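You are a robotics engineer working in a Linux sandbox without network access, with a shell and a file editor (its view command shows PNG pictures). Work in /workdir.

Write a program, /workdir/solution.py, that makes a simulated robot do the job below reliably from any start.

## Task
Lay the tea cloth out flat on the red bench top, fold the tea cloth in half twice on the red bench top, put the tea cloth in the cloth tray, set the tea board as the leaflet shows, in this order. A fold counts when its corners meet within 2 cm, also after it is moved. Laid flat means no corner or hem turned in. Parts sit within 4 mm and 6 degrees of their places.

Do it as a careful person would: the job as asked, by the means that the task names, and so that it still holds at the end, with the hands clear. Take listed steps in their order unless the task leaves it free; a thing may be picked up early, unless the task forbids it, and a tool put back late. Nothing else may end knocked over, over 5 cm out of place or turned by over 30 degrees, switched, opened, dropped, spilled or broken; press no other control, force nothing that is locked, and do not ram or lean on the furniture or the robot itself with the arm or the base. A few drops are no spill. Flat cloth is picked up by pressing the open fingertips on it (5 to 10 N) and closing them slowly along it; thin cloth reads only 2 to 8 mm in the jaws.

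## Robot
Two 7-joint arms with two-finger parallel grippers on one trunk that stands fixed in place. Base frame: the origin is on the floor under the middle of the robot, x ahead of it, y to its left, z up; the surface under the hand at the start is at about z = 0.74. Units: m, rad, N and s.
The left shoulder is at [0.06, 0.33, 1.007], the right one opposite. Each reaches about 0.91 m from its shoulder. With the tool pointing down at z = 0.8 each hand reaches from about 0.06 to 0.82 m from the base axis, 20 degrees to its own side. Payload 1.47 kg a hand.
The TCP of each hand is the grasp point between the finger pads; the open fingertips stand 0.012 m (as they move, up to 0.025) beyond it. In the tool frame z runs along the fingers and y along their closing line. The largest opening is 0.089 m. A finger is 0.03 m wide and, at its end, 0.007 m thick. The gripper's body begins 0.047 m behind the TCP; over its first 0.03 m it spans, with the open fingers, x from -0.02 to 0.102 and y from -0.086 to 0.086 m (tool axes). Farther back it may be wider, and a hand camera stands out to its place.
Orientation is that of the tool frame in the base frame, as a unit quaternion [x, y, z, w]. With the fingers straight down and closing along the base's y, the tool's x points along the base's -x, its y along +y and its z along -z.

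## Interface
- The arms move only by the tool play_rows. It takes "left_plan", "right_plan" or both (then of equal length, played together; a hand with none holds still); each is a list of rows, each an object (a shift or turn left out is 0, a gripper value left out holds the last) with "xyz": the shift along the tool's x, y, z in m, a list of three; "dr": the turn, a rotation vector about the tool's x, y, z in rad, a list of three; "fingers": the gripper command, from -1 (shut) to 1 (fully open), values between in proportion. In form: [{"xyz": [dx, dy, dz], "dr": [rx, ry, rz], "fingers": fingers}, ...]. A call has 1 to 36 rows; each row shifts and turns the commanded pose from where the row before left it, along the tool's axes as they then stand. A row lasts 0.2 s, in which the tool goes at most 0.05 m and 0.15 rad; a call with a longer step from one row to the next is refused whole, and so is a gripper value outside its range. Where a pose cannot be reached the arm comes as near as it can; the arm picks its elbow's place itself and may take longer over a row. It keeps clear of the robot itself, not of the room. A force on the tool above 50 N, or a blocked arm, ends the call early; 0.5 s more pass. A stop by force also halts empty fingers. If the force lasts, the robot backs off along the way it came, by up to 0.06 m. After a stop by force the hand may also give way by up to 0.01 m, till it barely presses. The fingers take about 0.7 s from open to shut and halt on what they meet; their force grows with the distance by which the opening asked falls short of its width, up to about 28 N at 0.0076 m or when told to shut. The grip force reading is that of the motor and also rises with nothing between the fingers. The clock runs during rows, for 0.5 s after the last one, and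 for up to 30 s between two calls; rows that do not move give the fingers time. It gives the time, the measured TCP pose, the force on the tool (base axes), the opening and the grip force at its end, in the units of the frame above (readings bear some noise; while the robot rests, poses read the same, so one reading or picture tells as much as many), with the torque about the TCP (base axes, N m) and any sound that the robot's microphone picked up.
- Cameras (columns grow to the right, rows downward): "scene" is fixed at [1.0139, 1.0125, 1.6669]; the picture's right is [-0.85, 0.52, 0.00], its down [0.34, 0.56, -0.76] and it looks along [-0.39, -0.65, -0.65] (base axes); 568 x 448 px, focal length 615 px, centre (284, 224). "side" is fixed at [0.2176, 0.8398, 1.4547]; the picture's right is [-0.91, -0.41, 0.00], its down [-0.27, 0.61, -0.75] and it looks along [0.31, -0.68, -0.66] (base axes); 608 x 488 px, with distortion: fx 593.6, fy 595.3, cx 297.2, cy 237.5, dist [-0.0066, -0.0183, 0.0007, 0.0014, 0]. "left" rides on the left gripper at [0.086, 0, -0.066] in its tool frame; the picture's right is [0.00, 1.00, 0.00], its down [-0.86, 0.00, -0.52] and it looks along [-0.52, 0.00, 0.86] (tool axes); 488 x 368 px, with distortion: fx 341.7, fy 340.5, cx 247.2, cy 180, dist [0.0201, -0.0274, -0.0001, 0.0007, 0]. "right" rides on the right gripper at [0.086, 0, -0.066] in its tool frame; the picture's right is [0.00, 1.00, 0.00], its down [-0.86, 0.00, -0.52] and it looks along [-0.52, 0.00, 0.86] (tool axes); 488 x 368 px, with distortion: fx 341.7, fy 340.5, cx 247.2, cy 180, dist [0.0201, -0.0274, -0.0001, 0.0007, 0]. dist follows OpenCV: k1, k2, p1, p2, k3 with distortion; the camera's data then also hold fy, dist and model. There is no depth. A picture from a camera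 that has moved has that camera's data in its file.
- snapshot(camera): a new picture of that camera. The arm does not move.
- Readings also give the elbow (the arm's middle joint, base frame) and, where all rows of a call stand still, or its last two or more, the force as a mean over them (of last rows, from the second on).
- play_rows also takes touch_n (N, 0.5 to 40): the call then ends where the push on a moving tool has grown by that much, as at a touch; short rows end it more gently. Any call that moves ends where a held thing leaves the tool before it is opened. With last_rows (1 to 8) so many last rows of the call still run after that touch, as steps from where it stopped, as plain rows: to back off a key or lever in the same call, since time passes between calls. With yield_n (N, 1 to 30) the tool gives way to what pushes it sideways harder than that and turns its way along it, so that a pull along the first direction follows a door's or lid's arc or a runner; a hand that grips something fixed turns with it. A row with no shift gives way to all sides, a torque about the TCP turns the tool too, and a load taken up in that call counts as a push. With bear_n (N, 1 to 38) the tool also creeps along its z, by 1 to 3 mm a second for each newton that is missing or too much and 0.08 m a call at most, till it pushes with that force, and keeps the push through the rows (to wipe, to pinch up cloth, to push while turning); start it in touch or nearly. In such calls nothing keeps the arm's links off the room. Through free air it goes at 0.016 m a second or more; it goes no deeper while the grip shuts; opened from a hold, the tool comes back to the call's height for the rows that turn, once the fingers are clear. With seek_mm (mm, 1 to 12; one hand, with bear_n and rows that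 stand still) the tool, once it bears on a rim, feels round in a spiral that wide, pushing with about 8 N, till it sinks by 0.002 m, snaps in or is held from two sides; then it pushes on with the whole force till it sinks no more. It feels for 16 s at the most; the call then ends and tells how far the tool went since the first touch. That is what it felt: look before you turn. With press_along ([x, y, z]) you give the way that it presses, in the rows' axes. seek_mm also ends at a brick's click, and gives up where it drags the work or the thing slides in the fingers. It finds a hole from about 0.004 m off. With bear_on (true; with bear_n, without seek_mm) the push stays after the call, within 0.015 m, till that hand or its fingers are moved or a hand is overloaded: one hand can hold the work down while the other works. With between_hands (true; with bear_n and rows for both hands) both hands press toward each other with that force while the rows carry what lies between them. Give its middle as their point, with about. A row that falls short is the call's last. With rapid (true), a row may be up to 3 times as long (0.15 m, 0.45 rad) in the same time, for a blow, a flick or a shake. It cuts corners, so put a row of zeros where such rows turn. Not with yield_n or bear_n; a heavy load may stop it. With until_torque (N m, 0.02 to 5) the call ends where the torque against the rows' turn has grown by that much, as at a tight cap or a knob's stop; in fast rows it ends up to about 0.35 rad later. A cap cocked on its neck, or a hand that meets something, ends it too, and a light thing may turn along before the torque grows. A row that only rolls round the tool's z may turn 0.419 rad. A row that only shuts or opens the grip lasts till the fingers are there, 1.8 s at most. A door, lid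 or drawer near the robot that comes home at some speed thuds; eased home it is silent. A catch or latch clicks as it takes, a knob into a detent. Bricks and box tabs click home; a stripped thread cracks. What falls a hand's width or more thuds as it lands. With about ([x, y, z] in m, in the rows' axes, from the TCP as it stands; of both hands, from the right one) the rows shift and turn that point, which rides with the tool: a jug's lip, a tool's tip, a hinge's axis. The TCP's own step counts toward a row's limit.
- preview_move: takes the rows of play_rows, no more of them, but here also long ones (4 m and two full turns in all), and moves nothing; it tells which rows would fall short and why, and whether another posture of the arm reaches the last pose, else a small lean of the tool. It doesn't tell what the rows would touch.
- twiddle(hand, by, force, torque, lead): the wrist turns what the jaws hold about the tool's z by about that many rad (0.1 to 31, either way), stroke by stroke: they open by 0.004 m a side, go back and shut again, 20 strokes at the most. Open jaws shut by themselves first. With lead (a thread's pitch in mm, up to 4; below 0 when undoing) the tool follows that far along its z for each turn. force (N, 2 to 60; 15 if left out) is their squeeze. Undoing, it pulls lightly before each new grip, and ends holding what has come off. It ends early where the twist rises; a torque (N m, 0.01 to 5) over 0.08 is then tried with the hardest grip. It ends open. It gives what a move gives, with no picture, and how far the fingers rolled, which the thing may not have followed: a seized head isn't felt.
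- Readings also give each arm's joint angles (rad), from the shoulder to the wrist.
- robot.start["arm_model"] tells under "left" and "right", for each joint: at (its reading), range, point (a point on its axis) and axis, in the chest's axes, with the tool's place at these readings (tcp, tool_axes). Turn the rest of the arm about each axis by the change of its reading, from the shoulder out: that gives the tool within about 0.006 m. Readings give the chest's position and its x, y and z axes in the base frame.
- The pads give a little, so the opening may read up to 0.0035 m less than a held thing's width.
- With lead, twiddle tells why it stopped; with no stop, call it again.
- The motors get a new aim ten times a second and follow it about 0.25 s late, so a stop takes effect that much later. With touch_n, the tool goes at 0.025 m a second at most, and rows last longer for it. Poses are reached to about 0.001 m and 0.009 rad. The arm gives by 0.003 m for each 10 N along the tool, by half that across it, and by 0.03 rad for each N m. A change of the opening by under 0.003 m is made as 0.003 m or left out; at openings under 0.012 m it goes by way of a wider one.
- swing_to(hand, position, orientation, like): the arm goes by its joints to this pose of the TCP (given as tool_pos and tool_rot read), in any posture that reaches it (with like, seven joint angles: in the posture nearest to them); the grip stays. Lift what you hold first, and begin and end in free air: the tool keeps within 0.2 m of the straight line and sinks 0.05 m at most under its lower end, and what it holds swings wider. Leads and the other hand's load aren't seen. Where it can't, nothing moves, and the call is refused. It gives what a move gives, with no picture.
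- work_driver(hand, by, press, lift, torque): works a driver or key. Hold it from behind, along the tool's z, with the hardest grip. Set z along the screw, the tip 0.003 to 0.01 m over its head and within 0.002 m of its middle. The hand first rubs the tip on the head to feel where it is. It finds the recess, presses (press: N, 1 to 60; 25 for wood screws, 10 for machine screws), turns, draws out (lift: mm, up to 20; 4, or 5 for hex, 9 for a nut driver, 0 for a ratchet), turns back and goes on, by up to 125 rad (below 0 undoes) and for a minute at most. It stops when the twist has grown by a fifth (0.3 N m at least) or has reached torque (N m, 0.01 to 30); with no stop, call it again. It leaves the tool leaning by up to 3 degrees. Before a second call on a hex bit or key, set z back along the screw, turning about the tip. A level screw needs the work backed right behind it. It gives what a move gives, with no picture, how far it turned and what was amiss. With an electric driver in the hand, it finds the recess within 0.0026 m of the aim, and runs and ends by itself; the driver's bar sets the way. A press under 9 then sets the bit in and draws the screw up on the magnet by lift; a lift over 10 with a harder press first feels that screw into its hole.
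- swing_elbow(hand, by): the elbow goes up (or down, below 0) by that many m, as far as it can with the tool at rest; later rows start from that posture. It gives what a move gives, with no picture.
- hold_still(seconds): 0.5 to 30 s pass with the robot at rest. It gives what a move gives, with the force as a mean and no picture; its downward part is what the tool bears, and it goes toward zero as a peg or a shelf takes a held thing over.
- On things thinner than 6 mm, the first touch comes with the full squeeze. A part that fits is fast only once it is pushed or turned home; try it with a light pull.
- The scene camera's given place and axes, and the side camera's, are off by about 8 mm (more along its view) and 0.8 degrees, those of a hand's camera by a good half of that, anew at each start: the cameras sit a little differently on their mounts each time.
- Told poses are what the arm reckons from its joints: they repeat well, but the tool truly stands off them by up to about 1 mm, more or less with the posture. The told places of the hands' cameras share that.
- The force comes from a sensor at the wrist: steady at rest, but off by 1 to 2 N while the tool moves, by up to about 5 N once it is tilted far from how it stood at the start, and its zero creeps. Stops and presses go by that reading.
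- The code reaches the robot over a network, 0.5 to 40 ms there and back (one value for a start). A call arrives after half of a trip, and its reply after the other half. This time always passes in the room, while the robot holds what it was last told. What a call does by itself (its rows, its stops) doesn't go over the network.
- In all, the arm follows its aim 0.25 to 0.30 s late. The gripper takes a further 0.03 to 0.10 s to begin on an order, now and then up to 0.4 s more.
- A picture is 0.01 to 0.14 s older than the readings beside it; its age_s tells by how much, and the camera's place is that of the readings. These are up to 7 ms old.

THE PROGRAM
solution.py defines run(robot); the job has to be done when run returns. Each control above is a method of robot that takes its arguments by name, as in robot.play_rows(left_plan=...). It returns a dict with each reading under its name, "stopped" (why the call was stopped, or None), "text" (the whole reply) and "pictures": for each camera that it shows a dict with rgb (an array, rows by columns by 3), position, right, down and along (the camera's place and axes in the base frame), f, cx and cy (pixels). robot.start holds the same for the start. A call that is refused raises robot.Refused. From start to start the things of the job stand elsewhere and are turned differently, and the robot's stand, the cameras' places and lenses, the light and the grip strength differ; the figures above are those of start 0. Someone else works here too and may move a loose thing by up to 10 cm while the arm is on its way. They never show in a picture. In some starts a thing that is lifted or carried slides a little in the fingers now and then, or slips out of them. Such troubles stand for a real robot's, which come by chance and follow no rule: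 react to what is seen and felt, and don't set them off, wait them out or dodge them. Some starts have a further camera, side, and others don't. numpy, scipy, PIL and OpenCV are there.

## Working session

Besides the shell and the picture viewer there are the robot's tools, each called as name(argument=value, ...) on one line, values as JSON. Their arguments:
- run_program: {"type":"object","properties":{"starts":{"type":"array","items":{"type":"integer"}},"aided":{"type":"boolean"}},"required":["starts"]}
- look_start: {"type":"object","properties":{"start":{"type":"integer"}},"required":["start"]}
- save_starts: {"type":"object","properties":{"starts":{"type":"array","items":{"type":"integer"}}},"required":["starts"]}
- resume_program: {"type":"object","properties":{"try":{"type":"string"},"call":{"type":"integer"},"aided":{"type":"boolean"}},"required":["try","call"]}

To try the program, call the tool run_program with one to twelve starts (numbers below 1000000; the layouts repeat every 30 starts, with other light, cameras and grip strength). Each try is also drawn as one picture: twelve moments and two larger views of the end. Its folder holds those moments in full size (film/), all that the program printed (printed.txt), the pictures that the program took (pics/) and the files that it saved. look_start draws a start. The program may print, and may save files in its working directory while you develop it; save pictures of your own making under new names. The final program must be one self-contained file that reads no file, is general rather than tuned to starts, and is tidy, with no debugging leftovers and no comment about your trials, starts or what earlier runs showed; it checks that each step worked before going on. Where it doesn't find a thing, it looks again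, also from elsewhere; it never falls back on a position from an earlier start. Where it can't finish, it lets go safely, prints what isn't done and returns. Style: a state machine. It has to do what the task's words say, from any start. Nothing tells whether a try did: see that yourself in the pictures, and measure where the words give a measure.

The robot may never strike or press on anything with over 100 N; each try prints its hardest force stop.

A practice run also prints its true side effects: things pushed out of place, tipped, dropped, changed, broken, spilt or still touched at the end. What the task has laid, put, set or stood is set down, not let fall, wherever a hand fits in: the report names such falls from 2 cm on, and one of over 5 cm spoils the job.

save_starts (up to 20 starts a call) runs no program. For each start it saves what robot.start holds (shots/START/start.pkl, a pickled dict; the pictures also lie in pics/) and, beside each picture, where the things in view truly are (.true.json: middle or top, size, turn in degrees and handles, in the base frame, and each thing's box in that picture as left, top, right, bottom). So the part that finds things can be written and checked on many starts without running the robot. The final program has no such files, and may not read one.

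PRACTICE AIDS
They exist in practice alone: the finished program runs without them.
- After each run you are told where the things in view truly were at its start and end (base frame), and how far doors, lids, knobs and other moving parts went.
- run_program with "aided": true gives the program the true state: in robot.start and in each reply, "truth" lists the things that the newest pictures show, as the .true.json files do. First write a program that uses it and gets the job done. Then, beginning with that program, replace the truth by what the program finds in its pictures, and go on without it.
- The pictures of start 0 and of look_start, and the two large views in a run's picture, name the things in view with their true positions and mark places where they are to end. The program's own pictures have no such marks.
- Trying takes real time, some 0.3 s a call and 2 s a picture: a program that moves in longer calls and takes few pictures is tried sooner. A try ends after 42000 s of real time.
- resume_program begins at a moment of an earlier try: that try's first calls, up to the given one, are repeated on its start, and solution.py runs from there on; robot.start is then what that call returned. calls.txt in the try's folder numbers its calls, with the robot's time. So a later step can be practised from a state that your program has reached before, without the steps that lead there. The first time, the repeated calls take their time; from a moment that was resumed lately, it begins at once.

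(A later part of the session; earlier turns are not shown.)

```bash
cd /workdir/dev; sed -n 1,420p m_cloth.py
```

```text
CLOTH_SIDE = 0.295
CHECK = 0.0297
SHUT_TIP = tip_length(0.003)
PLEAT = 0.055
HEM_INSET = 0.014
BLUNT = 0.0105
TOW_RANGE = 0.085


def tips_at(hand, xy, height, yaw, lean=(0, 0)):
    """The pose with the shut fingertips at a height over a place of the bench."""
    return pose_at(hand, above(xy, height), yaw, lean, beyond=SHUT_TIP)


def outline_of(mask, grid):
    """The edge of a region, anticlockwise, as points 2 mm apart."""
    found = cv2.findContours(mask.astype(np.uint8), cv2.RETR_EXTERNAL, cv2.CHAIN_APPROX_NONE)[0]
    edge = max(found, key=len)[:, 0, ::-1].astype(float)
    edge = grid.low + grid.cell * ndimage.gaussian_filter1d(edge, 1.5, axis=0, mode="wrap")
    edge = np.vstack([edge, edge[:1]])
    run = np.r_[0, np.cumsum(norm(np.diff(edge, axis=0)))]
    even = np.arange(0, run[-1], 0.002)
    edge = np.c_[np.interp(even, run, edge[:, 0]), np.interp(even, run, edge[:, 1])]
    return edge if cv2.contourArea(edge.astype(np.float32), True) > 0 else edge[::-1]


def fit_line(points):
    way = np.linalg.svd(points - points.mean(0), full_matrices=False)[2][0]
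    return points.mean(0), way * np.sign(way @ (points[-1] - points[0]) + 1e-12)


def crossing(first, second):
    (p, e), (q, f) = first, second
    return p + e * np.linalg.solve(np.c_[e, -f], q - p)[0]


Hem = namedtuple("Hem", "way length")
Corner = namedtuple("Corner", "at hems skew index")


def corners_of(edge):
    """The corners of an outline, with the straight edges that leave them."""
    ahead, behind = np.roll(edge, -9, 0) - edge, np.roll(edge, 9, 0) - edge
    bend = np.arctan2(ahead[:, 0] * behind[:, 1] - ahead[:, 1] * behind[:, 0], (ahead * behind).sum(1)) % (2 * PI)
    corners = []
    for i in np.flatnonzero((bend == ndimage.minimum_filter1d(bend, 15, mode="wrap")) & (bend < 2.3)):
        lines, hems = [], []
        for way in (1, -1):
            points = edge[(i + way * np.arange(160)) % len(edge)]
            count = 10
            while count < 159:
                sag = (points[3:count + 1] - points[3]) @ across(unit(points[count + 1] - points[3]))
                if abs(sag).max() > 0.003 + 0.00005 * count:
                    break
                count += 1
            lines.append(fit_line(points[3:min(count, 36)]))
            hems.append(Hem(lines[-1][1], count * 0.002))
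        angle = np.arccos(np.clip(hems[0].way @ hems[1].way, -1, 1))
        if 0.5 < angle < 2.3:
            tip = crossing(*lines)
            corners.append(Corner(tip if norm(tip - edge[i]) < 0.008 else edge[i], hems, abs(angle - PI / 2), i))
    return corners


def quad_of(edge):
    """The four corners that the straight sides of a roughly rectangular outline make."""
    box = cv2.boxPoints(cv2.minAreaRect((edge * 1000).astype(np.float32))) / 1000
    lines = []
    for p, q in zip(box, np.roll(box, -1, 0)):
        along, off = (edge - p) @ unit(q - p) / norm(q - p), abs((edge - p) @ across(unit(q - p)))
        points = edge[(along > 0.1) & (along < 0.9) & (off < 0.03)]
        lines.append(fit_line(points if len(points) >= 10 else np.array([p, q])))
    return np.array([crossing(lines[i - 1], lines[i]) for i in range(4)])


def cloth_cells(view, grid, level):
    image, shown = view.plan(grid, BENCH_Z + level, view.tints())
    mask = shown & (image[..., 0] > 0.3) & (image[..., 1] > -0.17) & (image[..., 2] > -0.9)
    return ndimage.binary_opening(ndimage.binary_closing(mask, iterations=2))


def inward_of(edge, span):
    """The way into a region at each point of its outline."""
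    ways = np.roll(edge, -span, 0) - np.roll(edge, span, 0)
    return ways[:, ::-1] * [-1, 1] / norm(ways)[:, None]


def beat_along(edge, light, grid):
    """For each point of an outline, how well the check repeats along it: well at a hem, badly at a fold on the bias."""
    rows = grid.sample(light, edge[:, None] + np.arange(0.004, 0.021, 0.004)[:, None] * inward_of(edge, 5)[:, None])
    rows -= ndimage.gaussian_filter1d(rows, 7, axis=0, mode="wrap")
    wave = rows.mean(1) * np.exp(2j * PI * 0.002 * np.arange(len(edge)) / CHECK)
    real, imaginary, power = ndimage.gaussian_filter1d([wave.real, wave.imag, (rows ** 2).mean(1)], 10, mode="wrap")
    return 2 * (real ** 2 + imaginary ** 2) / (power + 1e-9)


class Sight:
    """The cloth as it lies in a picture."""

    def __init__(self, view, grid, allowed, level):
        image, shown = view.plan(grid, BENCH_Z + level)
        mask = largest(ndimage.binary_fill_holes(cloth_cells(view, grid, level) & allowed))
        self.area = mask.sum() * grid.cell ** 2
        if self.area < 0.004:
            raise Trouble("the cloth is not in view")
        self.edge = outline_of(mask, grid)
        self.beat = beat_along(self.edge, np.log(image[..., 0] + np.float32(10)), grid)
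        self.centre = grid.points()[mask].mean(0)
        depth = ndimage.distance_transform_edt(mask)
        self.core = grid.points()[depth > 0.8 * depth.max()]
        self.inner = grid.points()[depth > min(0.028 / grid.cell, 0.8 * depth.max())]
        room = ndimage.distance_transform_edt(shown & allowed) * grid.cell
        self.corners = [c for c in corners_of(self.edge) if grid.sample(room, c.at) > 0.004]
        self.quad = quad_of(self.edge)
        self.sides = norm(self.quad - np.roll(self.quad, 1, 0))
        self.middles = (self.quad + np.roll(self.quad, 1, 0)) / 2
        self.tips, self.cuts = map(np.array, zip(*[self.corner_near(i) for i in range(4)]))

    def corner_near(self, i):
        """Where the hems at a corner of the quad meet, and how far short of that the cloth ends."""
        corner = self.quad[i]
        out = unit(unit(corner - self.quad[i - 1]) + unit(corner - self.quad[i - 3]))
        at = np.argmax(self.edge @ out)
        lines = [fit_line(self.edge[(at + way * np.arange(14, 34)) % len(self.edge)]) for way in (1, -1)]
        if abs(lines[0][1] @ lines[1][1]) > 0.6:
            return corner, max((corner - self.edge[at]) @ out, 0.02)
        tip = crossing(*lines)
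        return tip, max((tip - self.edge[at]) @ out, (corner - self.edge[at]) @ out - 0.003)

    def dent(self):
        """How far the outline falls back from the quad, away from its corners."""
        inward = np.array([(self.edge - p) @ across(unit(q - p)) for p, q in zip(self.quad, np.roll(self.quad, -1, 0))])
        return abs(inward).min(0)[norm(self.edge[:, None] - self.quad).min(1) > 0.02].max()

    def open_share(self):
        return self.area / CLOTH_SIDE ** 2

    def is_flat(self):
        return self.open_share() > 0.97 and self.sides.min() > 0.285 and self.cuts.max() < BLUNT and self.dent() < 0.008

    def is_stack(self):
        return 0.12 < self.sides.min() and self.sides.max() < 0.175 and self.dent() < 0.02

    def stretches(self):
        """Stretches of the outline that may be hems, as their likelihood and indices, the likeliest first."""
        edge, count = self.edge, len(self.edge)
        ahead, behind = (np.roll(edge, -12, 0) - edge) @ [1, 1j], (edge - np.roll(edge, 12, 0)) @ [1, 1j]
        bend = np.angle(ahead / behind).clip(0, 1.5)
        total = np.r_[0, np.cumsum(np.tile(self.beat - 0.22, 3))] * 0.002
        first, steps = np.mgrid[:count, 60:152]
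        last = (first + steps) % count
        scores = total[first + steps] - total[first] + norm(edge[last] - edge[first]) - 0.002 * steps + 0.02 * (bend[first] + bend[last])
        while scores.max() > 0.06:
            best = np.unravel_index(scores.argmax(), scores.shape)
            yield scores[best], (first[best] + np.arange(steps[best] + 1)) % count
            scores[abs((first + steps / 2 - first[best] - steps[best] / 2 + count / 2) % count - count / 2) < 70] = 0

    def span_and_sag(self, path):
        """How far apart the ends of a stretch are, and how far its points lie inward of the line between them."""
        points = self.edge[path] - self.edge[path[0]]
        return norm(points[-1]), points @ across(unit(points[-1]))

    def whole_hems(self):
        """The hems that lie nearly straight, anticlockwise: each end's place and the way along the hem from there."""
        hems = []
        for score, path in self.stretches():
            span, sag = self.span_and_sag(path)
            if score > 0.085 and span > 0.235 and abs(sag).max() < 0.033:
                lines = [(self.edge[own[0]], *fit_line(self.edge[own[5:38]])) for own in (path, path[::-1])]
                hems.append([(middle + way * (way @ (end - middle)), way) for end, middle, way in lines])
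        return hems

    def slack_hems(self):
        """Pairs of spots on the cloth that a slack hem may join, the likelier ones first."""
        paths = [(1 + score, path) for score, path in self.stretches() if self.span_and_sag(path)[0] > 0.18]
        for p, q in permutations(self.corners, 2):
            path = (p.index + np.arange((q.index - p.index) % len(self.edge) + 1)) % len(self.edge)
            span, sag = self.span_and_sag(path)
            if len(path) < 165 and 0.11 < span < 0.25:
                straight = sum(min(hem.length, 0.1) for hem in p.hems + q.hems)
                paths.append((straight + 0.3 * self.beat[path].mean() - 0.2 * (p.skew + q.skew) - 3 * sag.max(), path))
        spots = self.edge + 0.018 * inward_of(self.edge, 9)
        return [spots[path[[0, -1]]] for _, path in sorted(paths, key=lambda option: -option[0])]


def side_bearing(hand):
    """The way in which a hand faces the cloth that hangs from the other."""
    return -SIDE[hand] * (PI / 2 - 0.2)


def hanging_mask(view):
    """The cloth that hangs into a picture taken from the side."""
    image = view.tints()
    mask = (image[..., 0] > 0.25) & (image[..., 1] > -0.15) & (view.clear > 0)
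    return ndimage.binary_opening(ndimage.binary_closing(mask, iterations=2))


def hung_at(pose, offsets):
    """Where points of a hanging cloth are, given from the fingertips and turning with the hand."""
    return pose[:3] + SHUT_TIP * rotation(pose)[:, 2] + offsets @ Rot.from_euler("z", pose[3]).as_matrix().T


def tip_from_views(views, clear):
    """The low point of a hanging cloth at which most pictures show a tip before the clear bench."""
    cells = np.mgrid[-0.14:0.14:0.004, -0.14:0.14:0.004, 0.012:0.13:0.004].reshape(3, -1).T
    offsets = cells - [0, 0, hung_at(views[-1][1], np.zeros(3))[2] - BENCH_Z]
    votes = np.zeros(len(cells))
    for view, pose in views:
        mask = hanging_mask(view)
        under = cv2.dilate(np.roll(mask, 1, 0).astype(np.uint8), np.ones((10, 21), np.uint8), anchor=(10, 9))
        tips = np.argwhere(mask & (under == 0))[:, ::-1]
        tips = tips[clear(view.ground(tips, BENCH_Z))] if len(tips) else tips
        pixels = view.project(hung_at(pose, offsets))
        if len(tips):
            votes += np.exp(-spatial.KDTree(tips).query(pixels, distance_upper_bound=30)[0] ** 2 / 200)
        votes -= np.minimum(lookup(ndimage.distance_transform_edt(~mask & (view.clear > 0)), pixels) / 20, 1) ** 2
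    best = np.argmax(np.where(votes > 1.3, votes - 20 * cells[:, 2], -np.inf))
    dbg(log, "votes", votes[best], cells[best])
    return offsets[best] if votes[best] > 1.3 else None


def lay_track(length, drag):
    """How far a hand still has to go, and its height, as it lays down what hangs from it."""
    arc = [(1.0, 1.0, 1.0), (0.66, 0.79, 0.5), (0.24, 0.39, 0.3), (0.06, 0.16, 0.2)]
    return ([(length + drag + 0.025, length + 0.025)]
            + [(length * far + drag * share, length * high) for far, high, share in arc] + [(0, 0.01)])


class Cloth:
    """Looks at the cloth, pinches it and lets it go."""

    def __init__(self, arms, bench):
        self.arms, self.bench = arms, bench
        self.inward = {}

    def look(self, hand, at, distance=0.5, level=0.002, within=None):
        grid = Grid(at - 0.3, at + 0.3, 0.0015)
        self.arms.move({hand: view_pose(above(at - [0.06 * distance, 0], 0), distance, PI, hand=hand)}, width=OPEN)
        view = self.arms.view(hand)
        sight = Sight(view, grid, within.distance(grid.points()) < 0.04 if within else self.bench.open_cells(grid), level)
        dbg(show_sight, self, view, sight, grid)
        return sight

    def retire(self, hands):
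        self.arms.shift(hands, [0, 0, 0.1])
        self.arms.park(hands)

    def holds(self, hand):
        return 0.0006 < self.arms.width(hand) < 0.012

    def let_go(self):
        """Lays down whatever hangs from the hands, and takes them away."""
        arms, zone = self.arms, self.bench.zone
        holders = [hand for hand in HANDS if self.holds(hand) and arms.tip(hand)[2] > BENCH_Z + 0.04]
        away = [hand for hand in HANDS if hand not in holders and norm(arms.pose(hand)[:3] - arms.rest[hand][:3]) > 0.03]
        for hand in away:
            arms.grip([hand], np.clip(arms.width(hand) + 0.02, 0.05, OPEN))
        for hand in sorted(away, key=lambda hand: -arms.pose(hand)[0]):
            arms.shift([hand], [0, 0, max(BENCH_Z + 0.16 - arms.pose(hand)[2], 0)], step=0.02, rapid=False)
            arms.park([hand])
        if holders:
            arms.move({hand: [tips_at(hand, zone + [far, SIDE[hand] * 0.1], high, arms.pose(hand)[3])
                              for far, high in ((0.05, 0.3), (0.02, 0.15), (-0.1, 0.03))] for hand in holders}, step=0.03, rapid=False)
            arms.grip(holders, 0.05)
            arms.shift(holders, [0, 0, 0.05], step=0.02, rapid=False)
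            self.retire(holders)

    def grip_yaw(self, hand, place, way, turn=None):
        """The yaw for jaws that close along a way; with a turn, they are to lay out the cloth afterwards."""
        ends = [] if turn is None else [self.bench.zone + [x, SIDE[hand] * 0.15] for x in (-0.15, 0.15)]
        changes = np.array([0] + [turn + easy_yaw(hand, place) - easy_yaw(hand, end) for end in ends])

        def cost(yaw):
            strain = abs(twist(hand, place, yaw) + changes).max()
            facing = heading(yaw + (turn or 0))
            distances, heights = self.bench.surroundings(place - 0.09 * heading(yaw))
            return (max(strain, 2.2) + 10 * max(strain - 2.8, 0) + max(facing[1] * SIDE[hand], 0) + 0.05 * facing[0]
                    + 100 * max(0.045 - distances[heights > 0.07].min(), 0))
        return min((angle_of(way) + PI / 2, angle_of(way) - PI / 2), key=cost)

    def strain(self, places, yaws):
        """How hard it is for both hands to work at these places at once."""
        gap = min(arm_gap({hand: tips_at(hand, places[hand], z, yaws[hand]) for hand in HANDS}) for z in (0, 0.12))
        return 10 * sum(max(reach(hand, places[hand]) - 0.66, 0) for hand in HANDS) + 100 * max(0.01 - gap, 0)

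    def pinch(self, grips, width, lead=1.0, lift=0.025):
        """Gathers a pleat. Each hand's grip is the place of its outer finger, the way to its inner
        finger and its yaw; with a lead of 1 the inner finger stays put, with 0 both move alike."""
        arms = self.arms
        ways = {}
        for hand, (place, inward, yaw) in grips.items():
            middle = place + inward * (width / 2 + 0.0035)
            ways[hand] = [pose_at(hand, above(middle, z), yaw, beyond=tip_length(width)) for z in (0.12, 0.035)]
        arms.move(ways, width=width)
        for hand in grips:
            arms.shift([hand], [0, 0, BENCH_Z - 0.008 - arms.tip(hand)[2]], step=0.005, touch_n=3)
        self.inward.update({hand: rotation(arms.pose(hand)).T @ np.r_[grips[hand][1], 0] for hand in grips})
        self.slide_jaws(grips, np.r_[np.arange(width, 0.0125, -0.006), 0], lead, 9)
        arms.shift(grips, [0, 0, lift], step=0.0125)
        dbg(st, arms, "held", grips)
        if not all(self.holds(hand) for hand in grips):
            raise Trouble("the pinch holds no cloth")

    def slide_jaws(self, hands, widths, lead, force):
        plans = {hand: [{}, {}] + [{"fingers": finger_command(new), "xyz": (self.inward[hand] * lead * (old - new) / 2).tolist()}
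                                   for old, new in zip(widths, widths[1:])] + [{}] for hand in hands}
        self.arms.play(plans, bear_n=force)

    def unpinch(self, hands, width=PLEAT, lead=1.0, floor=0.002):
        """Presses the pleats down and draws them out again."""
        arms = self.arms
        arms.move({hand: arms.pose(hand) + [0, 0, BENCH_Z + floor - arms.tip(hand)[2], 0, 0, 0] for hand in hands}, step=0.01)
        self.slide_jaws(hands, np.r_[0.003, np.arange(0.012, width + 0.008, 0.006)], lead, 6)
        arms.shift(hands, [0, 0, 0.04], step=0.02, rapid=False)

    def slip_off(self, hand, width, *then):
        """Opens a hand a little and draws it back along its fingers."""
        arms = self.arms
        arms.grip([hand], width)
        pose = arms.pose(hand)
        arms.move({hand: [pose - np.r_[0.033 * rotation(pose)[:, 2], 0, 0, 0], *then]}, step=0.02)


class Spreader(Cloth):
    """Gets the cloth to lie flat."""

    def take_up(self, sight, turn):
        """Takes the cloth by the top of a heap, or else by a pleat, and lifts it. Returns the hand."""
        arms = self.arms
        place = sight.core[np.argmax(sight.core @ heading(turn))]
        hand = "left" if reach("left", place) < max(reach("right", place), 0.62) else "right"
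        arms.move({OTHER[hand]: arms.rest[OTHER[hand]]})
        if sight.open_share() < 0.6 and sight.dent() > 0.02:
            arms.move({hand: [tips_at(hand, place, z, PI) for z in (0.13, 0.075)]}, width=0.04)
            arms.move({hand: tips_at(hand, place, 0.02, PI)}, step=0.005, touch_n=2)
            arms.grip([hand], 0)
            dbg(st, arms, "ridge", [hand])
        if not self.holds(hand):
            self.pinch({hand: (place - [0, 0.025], heading(PI / 2), PI)}, 0.043, 0)
        arms.move({hand: [tips_at(hand, place, 0.42, PI), self.hang(hand, 0.42)]}, step=0.03)
        return hand

    def hang(self, holder, height, turn=0.0):
        """The pose in which a hand lets the cloth hang over the work place."""
        return tips_at(holder, self.bench.zone, height, easy_yaw(holder, self.bench.zone) + SIDE[holder] * turn)

    def hanging_tip(self, holder, height):
        """Turns the hanging cloth before the other hand's camera. Returns its lowest tip."""
        arms, viewer, zone = self.arms, OTHER[holder], self.bench.zone
        post = view_pose(above(zone, 0.1), 0.36, side_bearing(viewer), -0.55)
        plane = np.mgrid[-0.12:0.12:0.004, 0.004:0.1:0.004]
        plane = above(zone, 0) + plane[0, ..., None] * np.r_[across(heading(post[3])), 0] + plane[1, ..., None] * [0, 0, 1]
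        for _ in range(5):
            arms.move({holder: self.hang(holder, height, 2.0), viewer: post})
            view = arms.view(viewer, 0.8)
            cloth = lookup(hanging_mask(view), view.project(plane))
            lowest = plane[cloth][:, 2].min() - BENCH_Z if cloth.sum() > 20 else 0.145
            height = float(np.clip(height + 0.055 - lowest, 0.16, 0.47))
            if 0.006 < lowest < 0.1:
                break
        views = []
        for turn in np.linspace(2.0, -1.0, 6):
            arms.move({holder: self.hang(holder, height, turn)})
            views.append((arms.view(viewer, 0.6), arms.pose(holder)))
        tip = tip_from_views(views, lambda points: abs(points[:, :2] - zone).max(1) < 0.22)
        dbg(check_tip, self, views, tip)
        if tip is None:
            raise Trouble("no tip of the hanging cloth shows")
        return tip

    def take_tip(self, holder, tip):
        """The free hand takes a hanging tip from the side, and the holder lets go. Returns who holds."""
        arms, taker = self.arms, OTHER[holder]
        length = -tip[2]
        way = heading(side_bearing(taker))
        ahead = np.r_[way, 0]
        pose = min((self.hang(holder, length + 0.13, turn) for turn in np.linspace(-1.0, 2.2, 17)),
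                   key=lambda pose: hung_at(pose, tip) @ ahead + 0.005 * heading(pose[3])[1] * SIDE[holder])
        aim = hung_at(pose, tip) + [0, 0, 0.012]

        def sideways(point):
            return pose_at(taker, point, angle_of(way), way * (PI / 2 - 0.3), beyond=0.008)

        arms.move({holder: pose, taker: sideways(aim - 0.15 * ahead + [0, 0, 0.04])})
        arms.move({taker: sideways(aim - 0.06 * ahead)}, width=0.075)
        arms.move({taker: sideways(aim)}, step=0.02)
        arms.grip([taker], 0)
        dbg(st, arms, "air")
        if not self.holds(taker):
            arms.shift([taker], -0.15 * ahead + [0, 0, 0.04], width=OPEN)
            return holder
        span = max(0.75 * length, 0.1)
        arms.move({hand: tips_at(hand, self.bench.zone + [0, SIDE[hand] * span / 2], 0.4, -SIDE[hand] * PI / 2, [0, -SIDE[hand] * 0.45])
                   for hand in HANDS}, step=0.03)
        arms.grip([holder], OPEN)
        arms.shift([holder], [0, SIDE[holder] * 0.15, 0.03])
        return taker

    def look_past(self, holder):
        """Looks at the cloth with the free hand, and returns the corners that show."""
        corners = self.look(OTHER[holder], self.bench.zone - [0, SIDE[holder] * 0.03]).corners
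        if not corners:
            raise Trouble("no corner of the cloth shows")
        return corners

    def hoist(self, holder):
        self.arms.move({holder: self.hang(holder, 0.44), OTHER[holder]: self.arms.rest[OTHER[holder]]})
        if self.arms.askew(holder):
            self.arms.swing(holder, self.hang(holder, 0.44))
        if not self.holds(holder):
            raise Trouble("the cloth has left the hand")

    def lay_kite(self, holder, length, turn):
        """Lays down what hangs from one hand, so that its lowest corner trails flat. Returns that corner."""
        bench, side = self.bench, SIDE[holder]
        end = np.array([max(bench.zone[0] - 0.2, bench.near + 0.01), bench.zone[1] + side * 0.15])
        while reach(holder, end) < 0.29:
            end[0] += 0.005
        depth = min(bench.far - 0.04, bench.zone[0] + 0.2) - end[0]
        trail = heading(-side * max(np.arccos(min(depth / (length + 0.07), 1)), 0.5))
```

```bash
cd /workdir/dev; sed -n 421,830p m_cloth.py
```

```text
        poses = [tips_at(holder, end + trail * far, high, -side * (PI / 2 + turn)) for far, high in lay_track(length, 0.045)]
        self.hoist(holder)
        self.arms.move({holder: poses[0]})
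        self.arms.move({holder: poses[1:]}, step=0.03)
        return max(self.look_past(holder), key=lambda corner: corner.at @ trail)

    def pinch_hem(self, hand, corner, hem, width, skip=0.0):
        """Pinches along a hem while the other hand holds the cloth."""
        way, other = corner.hems[hem].way, corner.hems[1 - hem].way
        place = corner.at + way * (0.008 + skip) + HEM_INSET * unit(other - way * (other @ way))
        turn = wrap(PI / 2 - angle_of(SIDE[hand] * (place + way * width - self.arms.tip(OTHER[hand])[:2])))
        self.pinch({hand: (place, way, self.grip_yaw(hand, place, way, turn))}, width)

    def side_corner(self, holder):
        """The corner that lies a hem's length from a hand, and the number of that hem; or None."""
        held, found = self.arms.tip(holder)[:2], []
        for corner in self.look_past(holder):
            aims = [hem.way @ unit(held - corner.at) for hem in corner.hems]
            hem = int(np.argmax(aims))
            if (0.2 < norm(held - corner.at) < 0.325 and corner.skew < 0.35 and aims[hem] > 0.8
                    and corner.hems[hem].length > 0.07 and corner.hems[1 - hem].length > 0.025):
                found.append((corner, hem))
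        return max(found, key=lambda option: option[0].at[0], default=None)

    def open_kite(self, holder, length, turn, least):
        """From a hold on one corner, lays the cloth out by a second one. Returns whether that one showed.
        It goes on only if the trailing corner has a straight hem of the least length."""
        hand = OTHER[holder]
        corner = self.lay_kite(holder, length, turn)
        hem = int(corner.hems[1].length > corner.hems[0].length)
        dbg(log, "kite", turn, [h.length for h in corner.hems])
        if corner.hems[hem].length < least:
            return False
        self.pinch_hem(hand, corner, hem, 0.07, np.clip(corner.hems[hem].length - 0.085, 0, 0.05))
        self.lay_pair(1, 0.255, 0.42, holder)
        self.unpinch([hand])
        self.retire([hand])
        found = self.side_corner(holder)
        if not found:
            return False
        corner, hem = found
        self.pinch_hem(hand, corner, hem, PLEAT)
        self.lay_pair(-1, 0.29, 0.32, holder, SIDE[holder] * 0.04)
        self.arms.grip([holder], 0.05)
        self.retire([holder])
        self.unpinch([hand])
        self.retire([hand])
        return True

    def stretch(self, most):
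        arms = self.arms
        apart = arms.tip("left") - arms.tip("right")
        arms.move({hand: arms.pose(hand) + np.r_[SIDE[hand] * unit(apart) * (most - norm(apart)) / 2, 0, 0, 0] for hand in HANDS},
                  step=0.005, touch_n=1.5)
        dbg(log, "stretch", norm(apart), norm(arms.tip("left") - arms.tip("right")))
        return norm(arms.tip("left") - arms.tip("right"))

    def lay_pair(self, trail, length, most, holder=None, aside=0.0, press=True):
        """Lifts what both hands hold, squares it to the robot and lays it down, trailing to +x or -x.
        A holder has a corner, not a pleat."""
        arms, zone = self.arms, self.bench.zone
        apart = (arms.tip("left") - arms.tip("right"))[:2]
        middle = (arms.tip("left") + arms.tip("right"))[:2] / 2
        turn = wrap(PI / 2 - angle_of(apart))
        yaws = {hand: arms.pose(hand)[3] for hand in HANDS}
        turns = {hand: twist(hand, zone, -SIDE[hand] * PI / 2) - twist(hand, zone, yaws[hand]) if hand == holder else turn for hand in HANDS}

        def both(centre, high, span, done, lean):
            line = heading(angle_of(apart) + done * turn)
            return {hand: tips_at(hand, centre + SIDE[hand] * line * span / 2, high, yaws[hand] + done * turns[hand],
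                                  -SIDE[hand] * lean * line) for hand in HANDS}

        def follow(stages, step):
            arms.move({hand: [stage[hand] for stage in stages] for hand in HANDS}, step=step)

        def crowding(end):
            places = [end + [0, SIDE[hand] * (most - 0.04 + 0.1 * (hand != holder)) / 2] for hand in HANDS]
            return max(0.025 - self.bench.surroundings(places)[0].min(), 0)

        x = max(zone[0] - trail * (CLOTH_SIDE / 2 - HEM_INSET), 0.28)
        end = min((np.array([x, zone[1] + aside + shift]) for shift in (0, 0.02, -0.02, 0.04, -0.04, 0.06, -0.06)), key=crowding)
        room = self.bench.far - 0.03 - end[0] if trail > 0 else end[0] - 0.2
        track = lay_track(length, np.clip(room - length - 0.025, 0.01, 0.05))
        start, top = end + [trail * track[0][0], 0], track[0][1] + 0.02
        span = min(norm(apart) - 0.005, 0.29)
        lifted = middle + 0.6 * (zone - middle)
        follow([both(middle, 0.08, span, 0, 0.1), both(lifted, top, span, 0, 0.2)]
               + [both(lifted + done * (start - lifted), top, span, done, 0.2) for done in (0.25, 0.5, 0.75, 1)], 0.035)
        span = self.stretch(most) - 0.004
        follow([both(end + [trail * far, 0], high, span, 1, 0.2 * min(high / 0.1, 1)) for far, high in track[:-1]]
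               + [both(end, 0.028, span, 1, 0)] + press * [both(end, 0.006, span - 0.03, 1, 0)], 0.03)

    def drag(self, ways, width):
        """Presses each hand on the cloth at the first of its poses, and takes it through the others."""
        arms = self.arms
        arms.move({hand: [way[0] + [0, 0, z, 0, 0, 0] for z in (0.14, 0.05)] for hand, way in ways.items()}, width=width)
        for hand in ways:
            arms.shift([hand], [0, 0, -0.063], step=0.005, touch_n=3)
        dbg(st, arms, "pressed", list(ways))
        if max(arms.tip(hand)[2] for hand in ways) > BENCH_Z + 0.025:
            raise Trouble("something hard lies under the cloth")
        arms.move({hand: way + np.array([0, 0, arms.pose(hand)[2] - way[0][2], 0, 0, 0]) for hand, way in ways.items()}, step=0.015, bear_n=5)
        dbg(st, arms, "drawn", list(ways))
        self.lift_off(list(ways))

    def lift_off(self, hands):
        """Takes hands off the cloth, slowly at first, and opens them in case it has caught between the fingers."""
        self.arms.nudge({hand: [np.array([0, 0, z]) for z in (0.0007,) * 5 + (0.01, 0.015)] for hand in hands})
        self.arms.grip(hands, 0.06)
        self.retire(hands)

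    def slide_way(self, sight, points, way, most):
        """The poses, by hand, for sliding the cloth by the foremost of some points as far as there is room, and how far that is."""
        offsets = points - sight.centre
        place = points[np.argmax(offsets @ way - 0.7 * abs(offsets @ across(way)))]
        runs = np.linspace(0, most, int(most / 0.02) + 2)
        outlines = sight.edge[::8] + runs[:, None, None] * way
        room = np.minimum(self.bench.surroundings(outlines)[0].min(-1), self.bench.inset(outlines))
        free = (room > np.minimum(room[0] - 0.002, 0.008)).all(1)
        options = []
        for hand, turn in product(HANDS, (0, 0.8, -0.8, 1.5, -1.5)):
            places = place + runs[:, None] * way
            poses = np.array([tips_at(hand, at, 0.003, easy_yaw(hand, places.mean(0)) + turn) for at in places])
            gaps = self.bench.gaps(poses, 0.03)
            count = max(np.argmin(np.r_[free & (gaps > 0.007) & (abs(reach(hand, places) - 0.505) < 0.225), False]), 1)
            options.append((runs[count - 1] + min(gaps[:count].min(), 0.02) - 0.05 * abs(reach(hand, places).mean() - 0.47) - 0.003 * abs(turn),
                            {hand: poses[:count]}, runs[count - 1]))
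        return max(options, key=lambda option: option[0])[1:]

    def slide_heap(self, sight):
        """Slides the cloth as it lies to the work place. Returns whether the way was free."""
        by = self.bench.zone - sight.centre
        ways, run = self.slide_way(sight, sight.core, unit(by), norm(by))
        dbg(log, "slide", by, run)
        if run > 0.03:
            self.drag(ways, 0.03)
        return run > 0.03

    def shift_heap(self, sight):
        """Slides the cloth away from what stands by it, or else lifts it away."""
        bench = self.bench
        options = [(way, *self.slide_way(sight, sight.core, way, 0.16)) for way in FAN[::2]]
        _, ways, run = max(options, key=lambda option: 2 * option[2] - norm(sight.centre + option[2] * option[0] - bench.zone))
        dbg(log, "shift", run)
        if run > 0.07:
            self.drag(ways, 0.03)
            return
        places = bench.zone + np.mgrid[-0.1:0.11:0.02, -0.2:0.21:0.02].reshape(2, -1).T
        room = np.min([bench.surroundings(places)[0].min(-1), bench.inset(places), norm(places - sight.centre)], axis=0)
        hand = self.take_up(sight, 0)
        self.arms.move({hand: [tips_at(hand, places[np.argmax(room)], z, PI) for z in (0.42, 0.04)]}, step=0.03)
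        self.arms.grip([hand], 0.05)
        self.arms.shift([hand], [0, 0, 0.05], step=0.02, rapid=False)
        self.retire([hand])

    def tow(self, sight, tried):
        """Slides the cloth away from a blunt corner or a short side, so that what is turned under rolls out.
        It favours ways that were not tried lately, and returns the one it took, or None."""
        middle = sight.quad.mean(0)
        blunt = np.clip((sight.cuts - 0.006) / 0.012, 0, 1.5)
        short = np.clip((CLOTH_SIDE - norm(sight.middles - np.roll(sight.middles, 2, 0))) / 0.02, 0, 1.5)
        options = []
        for start, need in zip([*sight.quad, *sight.middles], [*blunt, *(short + 0.4 * (blunt + np.roll(blunt, 1)))]):
            way, off = unit(middle - start), sight.centre - self.bench.zone
            ways, run = self.slide_way(sight, sight.inner, way, np.sqrt(max(TOW_RANGE ** 2 - (off @ across(way)) ** 2, 0)) - off @ way)
            if run > 0.05:
                options.append(((need + 0.4) * min(run, 0.11) / (1 + 3 * sum(max(way @ old - 0.5, 0) * 2 for old in tried)), way, ways, run))
        if not options:
            return None
        _, way, ways, run = max(options, key=lambda option: option[0])
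        dbg(log, "tow", way, run, list(ways), "blunt", blunt, "short", short)
        self.drag(ways, 0.03)
        return way

    def draw_ways(self, left, right, body):
        """The cost and each hand's poses for drawing two spots apart and square to the robot, in the work place."""
        middle, turn = (left + right) / 2, wrap(PI / 2 - angle_of(left - right))
        end = self.bench.zone + [0.11 * np.sign(across(left - right) @ (body - middle)), 0]
        shares = np.linspace(0, 1, 7)
        spans = np.maximum(np.interp(shares, [0, 0.4, 1], [0, 0.24, 0.275]), norm(left - right))

        def way(hand, offset):
            poses = []
            for share, span in zip(shares, spans):
                inward = -SIDE[hand] * turned(unit(left - right), share * turn)
                spot, yaw = middle + share * (end - middle) - inward * span / 2, angle_of(inward) + offset
                lean = tips_at(hand, spot, 0, yaw, np.interp(span, [0.17, 0.26], [0.3, 0.01]) * inward)[4:]
                poses.append(tips_at(hand, spot + 0.027 * lean, 0.003, yaw, lean))
            twists = np.unwrap([twist(hand, pose, pose[3]) for pose in poses])
            return (0.3 * abs(offset) + 10 * max(abs(twists).max() - 2.6, 0) + 5 * max(norm(poses[0][4:]) - 0.5, 0)
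                    + 1000 * max(0.012 - self.bench.gaps(poses, 0.014).min(), 0)), np.array(poses)

        costs, ways = zip(*[min((way(hand, offset) for offset in np.linspace(-1.5, 1.5, 7)), key=lambda option: option[0]) for hand in HANDS])
        gap = min(arm_gap(dict(zip(HANDS, poses))) for poses in zip(*ways))
        return sum(costs) + 0.5 * abs(turn) + 300 * max(-gap, 0), dict(zip(HANDS, ways))

    def draw_hem(self, sight, skip):
        """Presses on both ends of a hem and draws it straight, skipping so many of the likelier ones. Returns whether it had room."""
        pairs = sight.slack_hems()[:4]
        pairs = dbg(pick_pairs, self, sight, pairs, skip)
        for pair in pairs[skip:] + pairs[:skip]:
            cost, ways = min((self.draw_ways(*ends, sight.centre) for ends in (pair, pair[::-1])), key=lambda option: option[0])
            dbg(log, "draw cost %.2f" % cost)
            if cost < 5:
                self.drag(ways, 0.014)
                return True
        return False

    def hem_grips(self, sight, trails=(1, -1)):
        """For each whole hem that both hands can pinch, the grips for that, and the way in which the
        cloth trails along x once the hem is squared to the robot."""
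        found = []
        for hem in sight.whole_hems():
            options = []
            for trail in trails:
                ends = dict(zip(HANDS, hem[::trail]))
                turn = wrap(PI / 2 - angle_of(ends["left"][0] - ends["right"][0]))
                grips = {}
                for hand, (at, way) in ends.items():
                    place = at + 0.007 * way + trail * SIDE[hand] * HEM_INSET * across(way)
                    grips[hand] = place, way, self.grip_yaw(hand, place, way, turn)
                strain = self.strain({hand: place + PLEAT * way for hand, (place, way, _) in grips.items()}, {hand: grips[hand][2] for hand in HANDS})
                options.append((0.5 * abs(turn) + strain + 9 * (abs(turn) > 2.2), grips, trail))
            cost, grips, trail = min(options, key=lambda option: option[0])
            dbg(log, "hem cost %.2f" % cost)
            if cost < 2.5:
                found.append((grips, trail))
        return found

    def lay_anew(self, grips, trail):
        """Takes the cloth by both ends of a hem and lays it out again."""
        self.pinch(grips, PLEAT)
        self.lay_pair(trail, 0.285, norm(self.arms.tip("left") - self.arms.tip("right")) + 0.03)
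        self.unpinch(HANDS)
        self.retire(HANDS)

    def turn_over(self, grips):
        """Takes the cloth by a hem and lays it on its other face, so that what was turned under comes on top."""
        arms = self.arms
        self.pinch(grips, PLEAT)
        self.lay_pair(1, 0.285, norm(arms.tip("left") - arms.tip("right")) + 0.03, press=False)
        arms.grip(HANDS, 0.03)
        arms.move({hand: [arms.pose(hand) + [x, 0, z, 0, 0, 0] for x, z in ((-0.01, -0.017), (-0.06, -0.02))] for hand in HANDS}, step=0.012, rapid=False)
        self.lift_off(HANDS)

    def pull_apart(self, tips, cuts, sweep):
        """Holds the cloth down near the blunter of two opposite corners and draws out the other one. To sweep,
        the first hand then goes outward, just clear of the cloth, and turns out a flap that may lie on top."""
        arms = self.arms
        insets = 0.035 + np.minimum(2 * np.maximum(cuts - 0.005, 0), 0.12)
        insets[np.argmin(cuts)] += 0.008
        options = []
        for order in ((0, 1), (1, 0)):
            ends = dict(zip(HANDS, order))
            outward = {hand: unit(tips[end] - tips[1 - end]) for hand, end in ends.items()}
            places = {hand: tips[end] - insets[end] * outward[hand] for hand, end in ends.items()}
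            yaws = {hand: self.grip_yaw(hand, places[hand], outward[hand]) for hand in HANDS}
            options.append((self.strain(places, yaws) - outward["left"][1], ends, outward, places, yaws))
        _, ends, outward, places, yaws = min(options, key=lambda option: option[0])
        arms.move({hand: [tips_at(hand, places[hand], z, yaws[hand]) for z in (0.1, 0.025)] for hand in HANDS}, width=0)
        for hand in HANDS:
            arms.shift([hand], [0, 0, -0.033], step=0.005, touch_n=2)
        drawer = next(hand for hand in HANDS if ends[hand] == np.argmin(cuts))
        holder = OTHER[drawer]
        pull = np.clip(0.426 - norm(tips[0] - tips[1]), 0.007, 0.06)
        count = int(pull / 0.006) + 1
        arms.nudge({hand: [np.zeros(3)] + [np.r_[outward[hand] * pull / count * (hand == drawer), 0]] * count for hand in HANDS}, bear_n=4)
        dbg(st, arms, "pulled %.3f" % pull)
        if sweep and cuts.max() > 0.008:
            arms.play({drawer: [{}] * 4}, bear_n=9, bear_on=True)
            count = int((insets[ends[holder]] + 0.012) / 0.008) + 1
            arms.nudge({holder: [np.array([0, 0, 0.001])] * 3 + [np.r_[0.008 * outward[holder], 0]] * count})
            dbg(st, arms, "swept")
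        self.lift_off(HANDS)

    def smooth(self, sight, sweep):
        """Draws out both diagonals, the one with the blunter corner last. It sweeps where a corner is blunt or a side short."""
        shortfall = CLOTH_SIDE - 0.008 - np.minimum(sight.sides, np.roll(sight.sides, -1))
        cuts = np.maximum(sight.cuts, np.minimum(0.7 * shortfall, 0.025) * sweep)
        for i in sorted((0, 1), key=lambda i: cuts[i::2].max()):
            self.pull_apart(sight.tips[i::2], cuts[i::2], sweep)


class Folder(Cloth):
    """Folds the flat cloth and puts it away."""

    def fold_first(self, sight):
        """Lifts the middle line at both hems and lays the halves down together, keeping hold of it.
        Returns where the loose corners should lie."""
        arms = self.arms
        ends = {hand: sight.middles[np.argmax(SIDE[hand] * sight.middles[:, 1])] for hand in HANDS}
        line = unit(ends["left"] - ends["right"])
        ends = {hand: ends[hand] - SIDE[hand] * 0.012 * line for hand in HANDS}
        way, todo = across(line), HANDS
        for aside in (0, 0.003, -0.003):
            self.pinch({hand: (ends[hand] + way * (aside - 0.0235), way, angle_of(-SIDE[hand] * line)) for hand in todo}, 0.04, 0, 0.01)
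            todo = [hand for hand in todo if arms.width(hand) > 0.005]
            if not todo:
                break
            self.unpinch(todo, 0.04, 0)
        else:
            raise Trouble("the middle line does not come up cleanly")
        half = np.array([0, norm(ends["left"] - ends["right"]) / 2])
        track = lay_track(0.137, 0.03)
        ways = {}
        for hand in HANDS:
            lay = [tips_at(hand, self.bench.fold + SIDE[hand] * half - [far, 0], max(high, 0.02), -SIDE[hand] * PI / 2,
                           [-0.8 * (1 - (high - 0.01) / track[0][1]), 0]) for far, high in track]
            ways[hand] = [tips_at(hand, arms.tip(hand), 0.19, arms.pose(hand)[3]), lay[0] + [0, 0, 0.03, 0, 0, 0], *lay]
        arms.move({hand: way[:3] for hand, way in ways.items()}, step=0.03)
        arms.wait(0.5)
        arms.move({hand: way[3:] for hand, way in ways.items()}, step=0.02)
        return self.bench.fold + np.array([[-0.129, -CLOTH_SIDE / 2], [-0.129, CLOTH_SIDE / 2]])

    def loose_corners(self, expected):
        """The loose corners at the right and the left end of the once-folded cloth."""
        corners = self.look("left", expected.mean(0) + [0.04, 0], 0.42).corners
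        found = np.array([min([corner.at for corner in corners] + [place + 1], key=lambda at: norm(at - place)) for place in expected])
        dbg(log, "loose", found, "off", (found - expected) * 1000)
        if norm(found - expected).max() > 0.04:
            raise Trouble("the first fold is not clean")
        return found

    def fold_second(self, corners):
        """The left hand raises the fold, so that the right can take the short side by its faces and turn it over."""
        arms, chord = self.arms, 0.074
        self.slip_off("left", 0.016, tips_at("left", arms.tip("left") + [0.02, 0, 0], 0.12, -PI / 2))
        corners = self.loose_corners(corners)
        along = unit(corners[1] - corners[0])
        back = -across(along)

        def at(a, b):
            return corners[0] + a * along + b * back

        def ridge(a, b, high, lean=0.4):
            return tips_at("left", at(a, b), high, angle_of(-along), -0.5 * along - lean * back)

        def side(a, high):
            return pose_at("right", above(at(a, 0.084), high), angle_of(-back) + 0.55, 0.8 * along, tip_length(0.04))

        arms.move({"left": ridge(0.117, 0.135, 0.14)}, width=0.045)
        arms.move({"right": tips_at("right", at(0.024, 0.107), 0.06, angle_of(along), -0.5 * back), "left": ridge(0.117, 0.135, 0.1)}, step=0.02)
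        arms.move({"left": ridge(0.085, 0.11, 0.025)}, step=0.015)
        arms.grip(["left"], 0)
        dbg(st, arms, "ridge", ["left"])
        if not self.holds("left"):
            raise Trouble("the fold was missed")
        self.slip_off("right", 0.016, tips_at("right", at(-0.05, 0.13), 0.13, angle_of(along) + 0.3, 0.3 * along - 0.2 * back), side(-0.05, 0.1))
        arms.move({"left": ridge(0.091, 0.0975, 0.054)}, step=0.015)
        for depth, low in ((0.032, 0.022), (0.042, 0.022), (0.05, 0.018)):
            arms.move({"right": side(-0.04, 0.04)}, width=0.04)
            dbg(side_shot, arms, "right", "raised")
            arms.move({"right": [side(-0.02, low), side(depth, low)]}, step=0.01)
            arms.grip(["right"], 0)
            dbg(st, arms, "side", ["right"])
            if arms.width("right") > min(arms.width("left"), 0.0025) - 0.00025:
                break
            arms.grip(["right"], 0.04)
            arms.move({"right": side(-0.02, low)}, step=0.01, rapid=False)
        else:
            raise Trouble("the short side was not taken whole")
        arms.move({"right": tips_at("right", at(depth, chord), 0.024, angle_of(-back), 0.7 * along), "left": ridge(0.077, 0.122, 0.018, 0.6)}, step=0.01)
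        self.slip_off("left", 0.02, ridge(0.177, 0.14, 0.15, 0))
        corners = self.loose_corners(corners)
        along = unit(corners[1] - corners[0])
        back = -across(along)
        depth, chord = np.array([along, back]) @ (arms.tip("right")[:2] - corners[0]) + [0, 0.005]
        length = norm(corners[1] - corners[0]) + 0.45 * np.clip(0.022 - depth, -0.025, 0.015)
        dbg(log, "chord %.3f depth %.3f length %.3f" % (chord, depth, norm(corners[1] - corners[0])))
        arms.park(["left"])
        path = ((0.054, 0, 0.05, 0.4), (0.11, 0, 0.05, 0.2), (length - 0.09, 0, 0.04, 0.15), (length - 0.036, 0, 0.028, 0.15),
                (length - 0.022, 0, 0.022, 0.05), (length - 0.011, 0, 0.018, -0.45))
        way = [tips_at("right", at(a, chord + b), high, angle_of(-back), lean * along) for a, b, high, lean in path]
        arms.move({"right": way}, step=0.02)
        dbg(scene_spread, arms, "held")
        self.slip_off("right", 0.02, tips_at("right", at(length + 0.012, chord), 0.1, angle_of(-back)))
        self.retire(["right"])
        return at(0.75 * length, chord)

    def squeeze_edge(self, edge, way, yaw):
        """Takes all layers at an edge, with one finger on them and the other on the bench. Returns how far in it holds."""
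        arms = self.arms
        for depth in (0.043, 0.05, 0.038):
            width = depth + 0.008
            middle = edge + way * (depth - width / 2)
            arms.move({"left": [pose_at("left", above(middle, z), yaw, 0.1 * way, tip_length(width)) for z in (0.08, 0.035)]}, width=width)
            arms.shift(["left"], [0, 0, BENCH_Z - 0.008 - arms.tip("left")[2]], step=0.005, touch_n=3)
            self.inward["left"] = rotation(arms.pose("left")).T @ np.r_[way, 0]
            self.slide_jaws(["left"], np.r_[np.arange(width, 0.0125, -0.004), 0], 1, 7)
            dbg(st, arms, "shut", ["left"])
            arms.shift(["left"], [0, 0, 0.015], step=0.0075)
            dbg(st, arms, "edge", ["left"])
            if 0.0028 < arms.width("left") < 0.0085:
                return depth
            self.unpinch(["left"], width, 1, 0.004)
        raise Trouble("the grip does not hold all layers")

    def stow(self, edge, places, yaws):
        """Takes the folded cloth by the edge of its first fold and draws it over the bench and the tray's rim."""
        arms = self.arms
        ways = np.c_[np.cos(yaws), np.sin(yaws)]
        arms.move({"left": tips_at("left", edge, 0.14, yaws[0] + PI / 2)})
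        depth = self.squeeze_edge(edge, -ways[0], yaws[0] + PI / 2)
        spots = places + ((arms.tip("left")[:2] - places[0]) @ ways[0]) * ways
        to_go = np.r_[np.cumsum(norm(np.diff(spots, axis=0))[::-1])[::-1], 0]
        heights = np.interp(to_go, [0, 0.03, 0.08, 0.2, 0.28], [0.016, 0.04, 0.06, 0.06, 0.02])
        poses = [tips_at("left", spot, height, yaw + PI / 2, -0.1 * way) for spot, height, yaw, way in zip(spots, heights, yaws, ways)]
        arms.move({"left": poses[1:]}, step=0.02)
        dbg(st, arms, "in tray", ["left"])
        self.unpinch(["left"], depth + 0.004, 1, 0.009)
```

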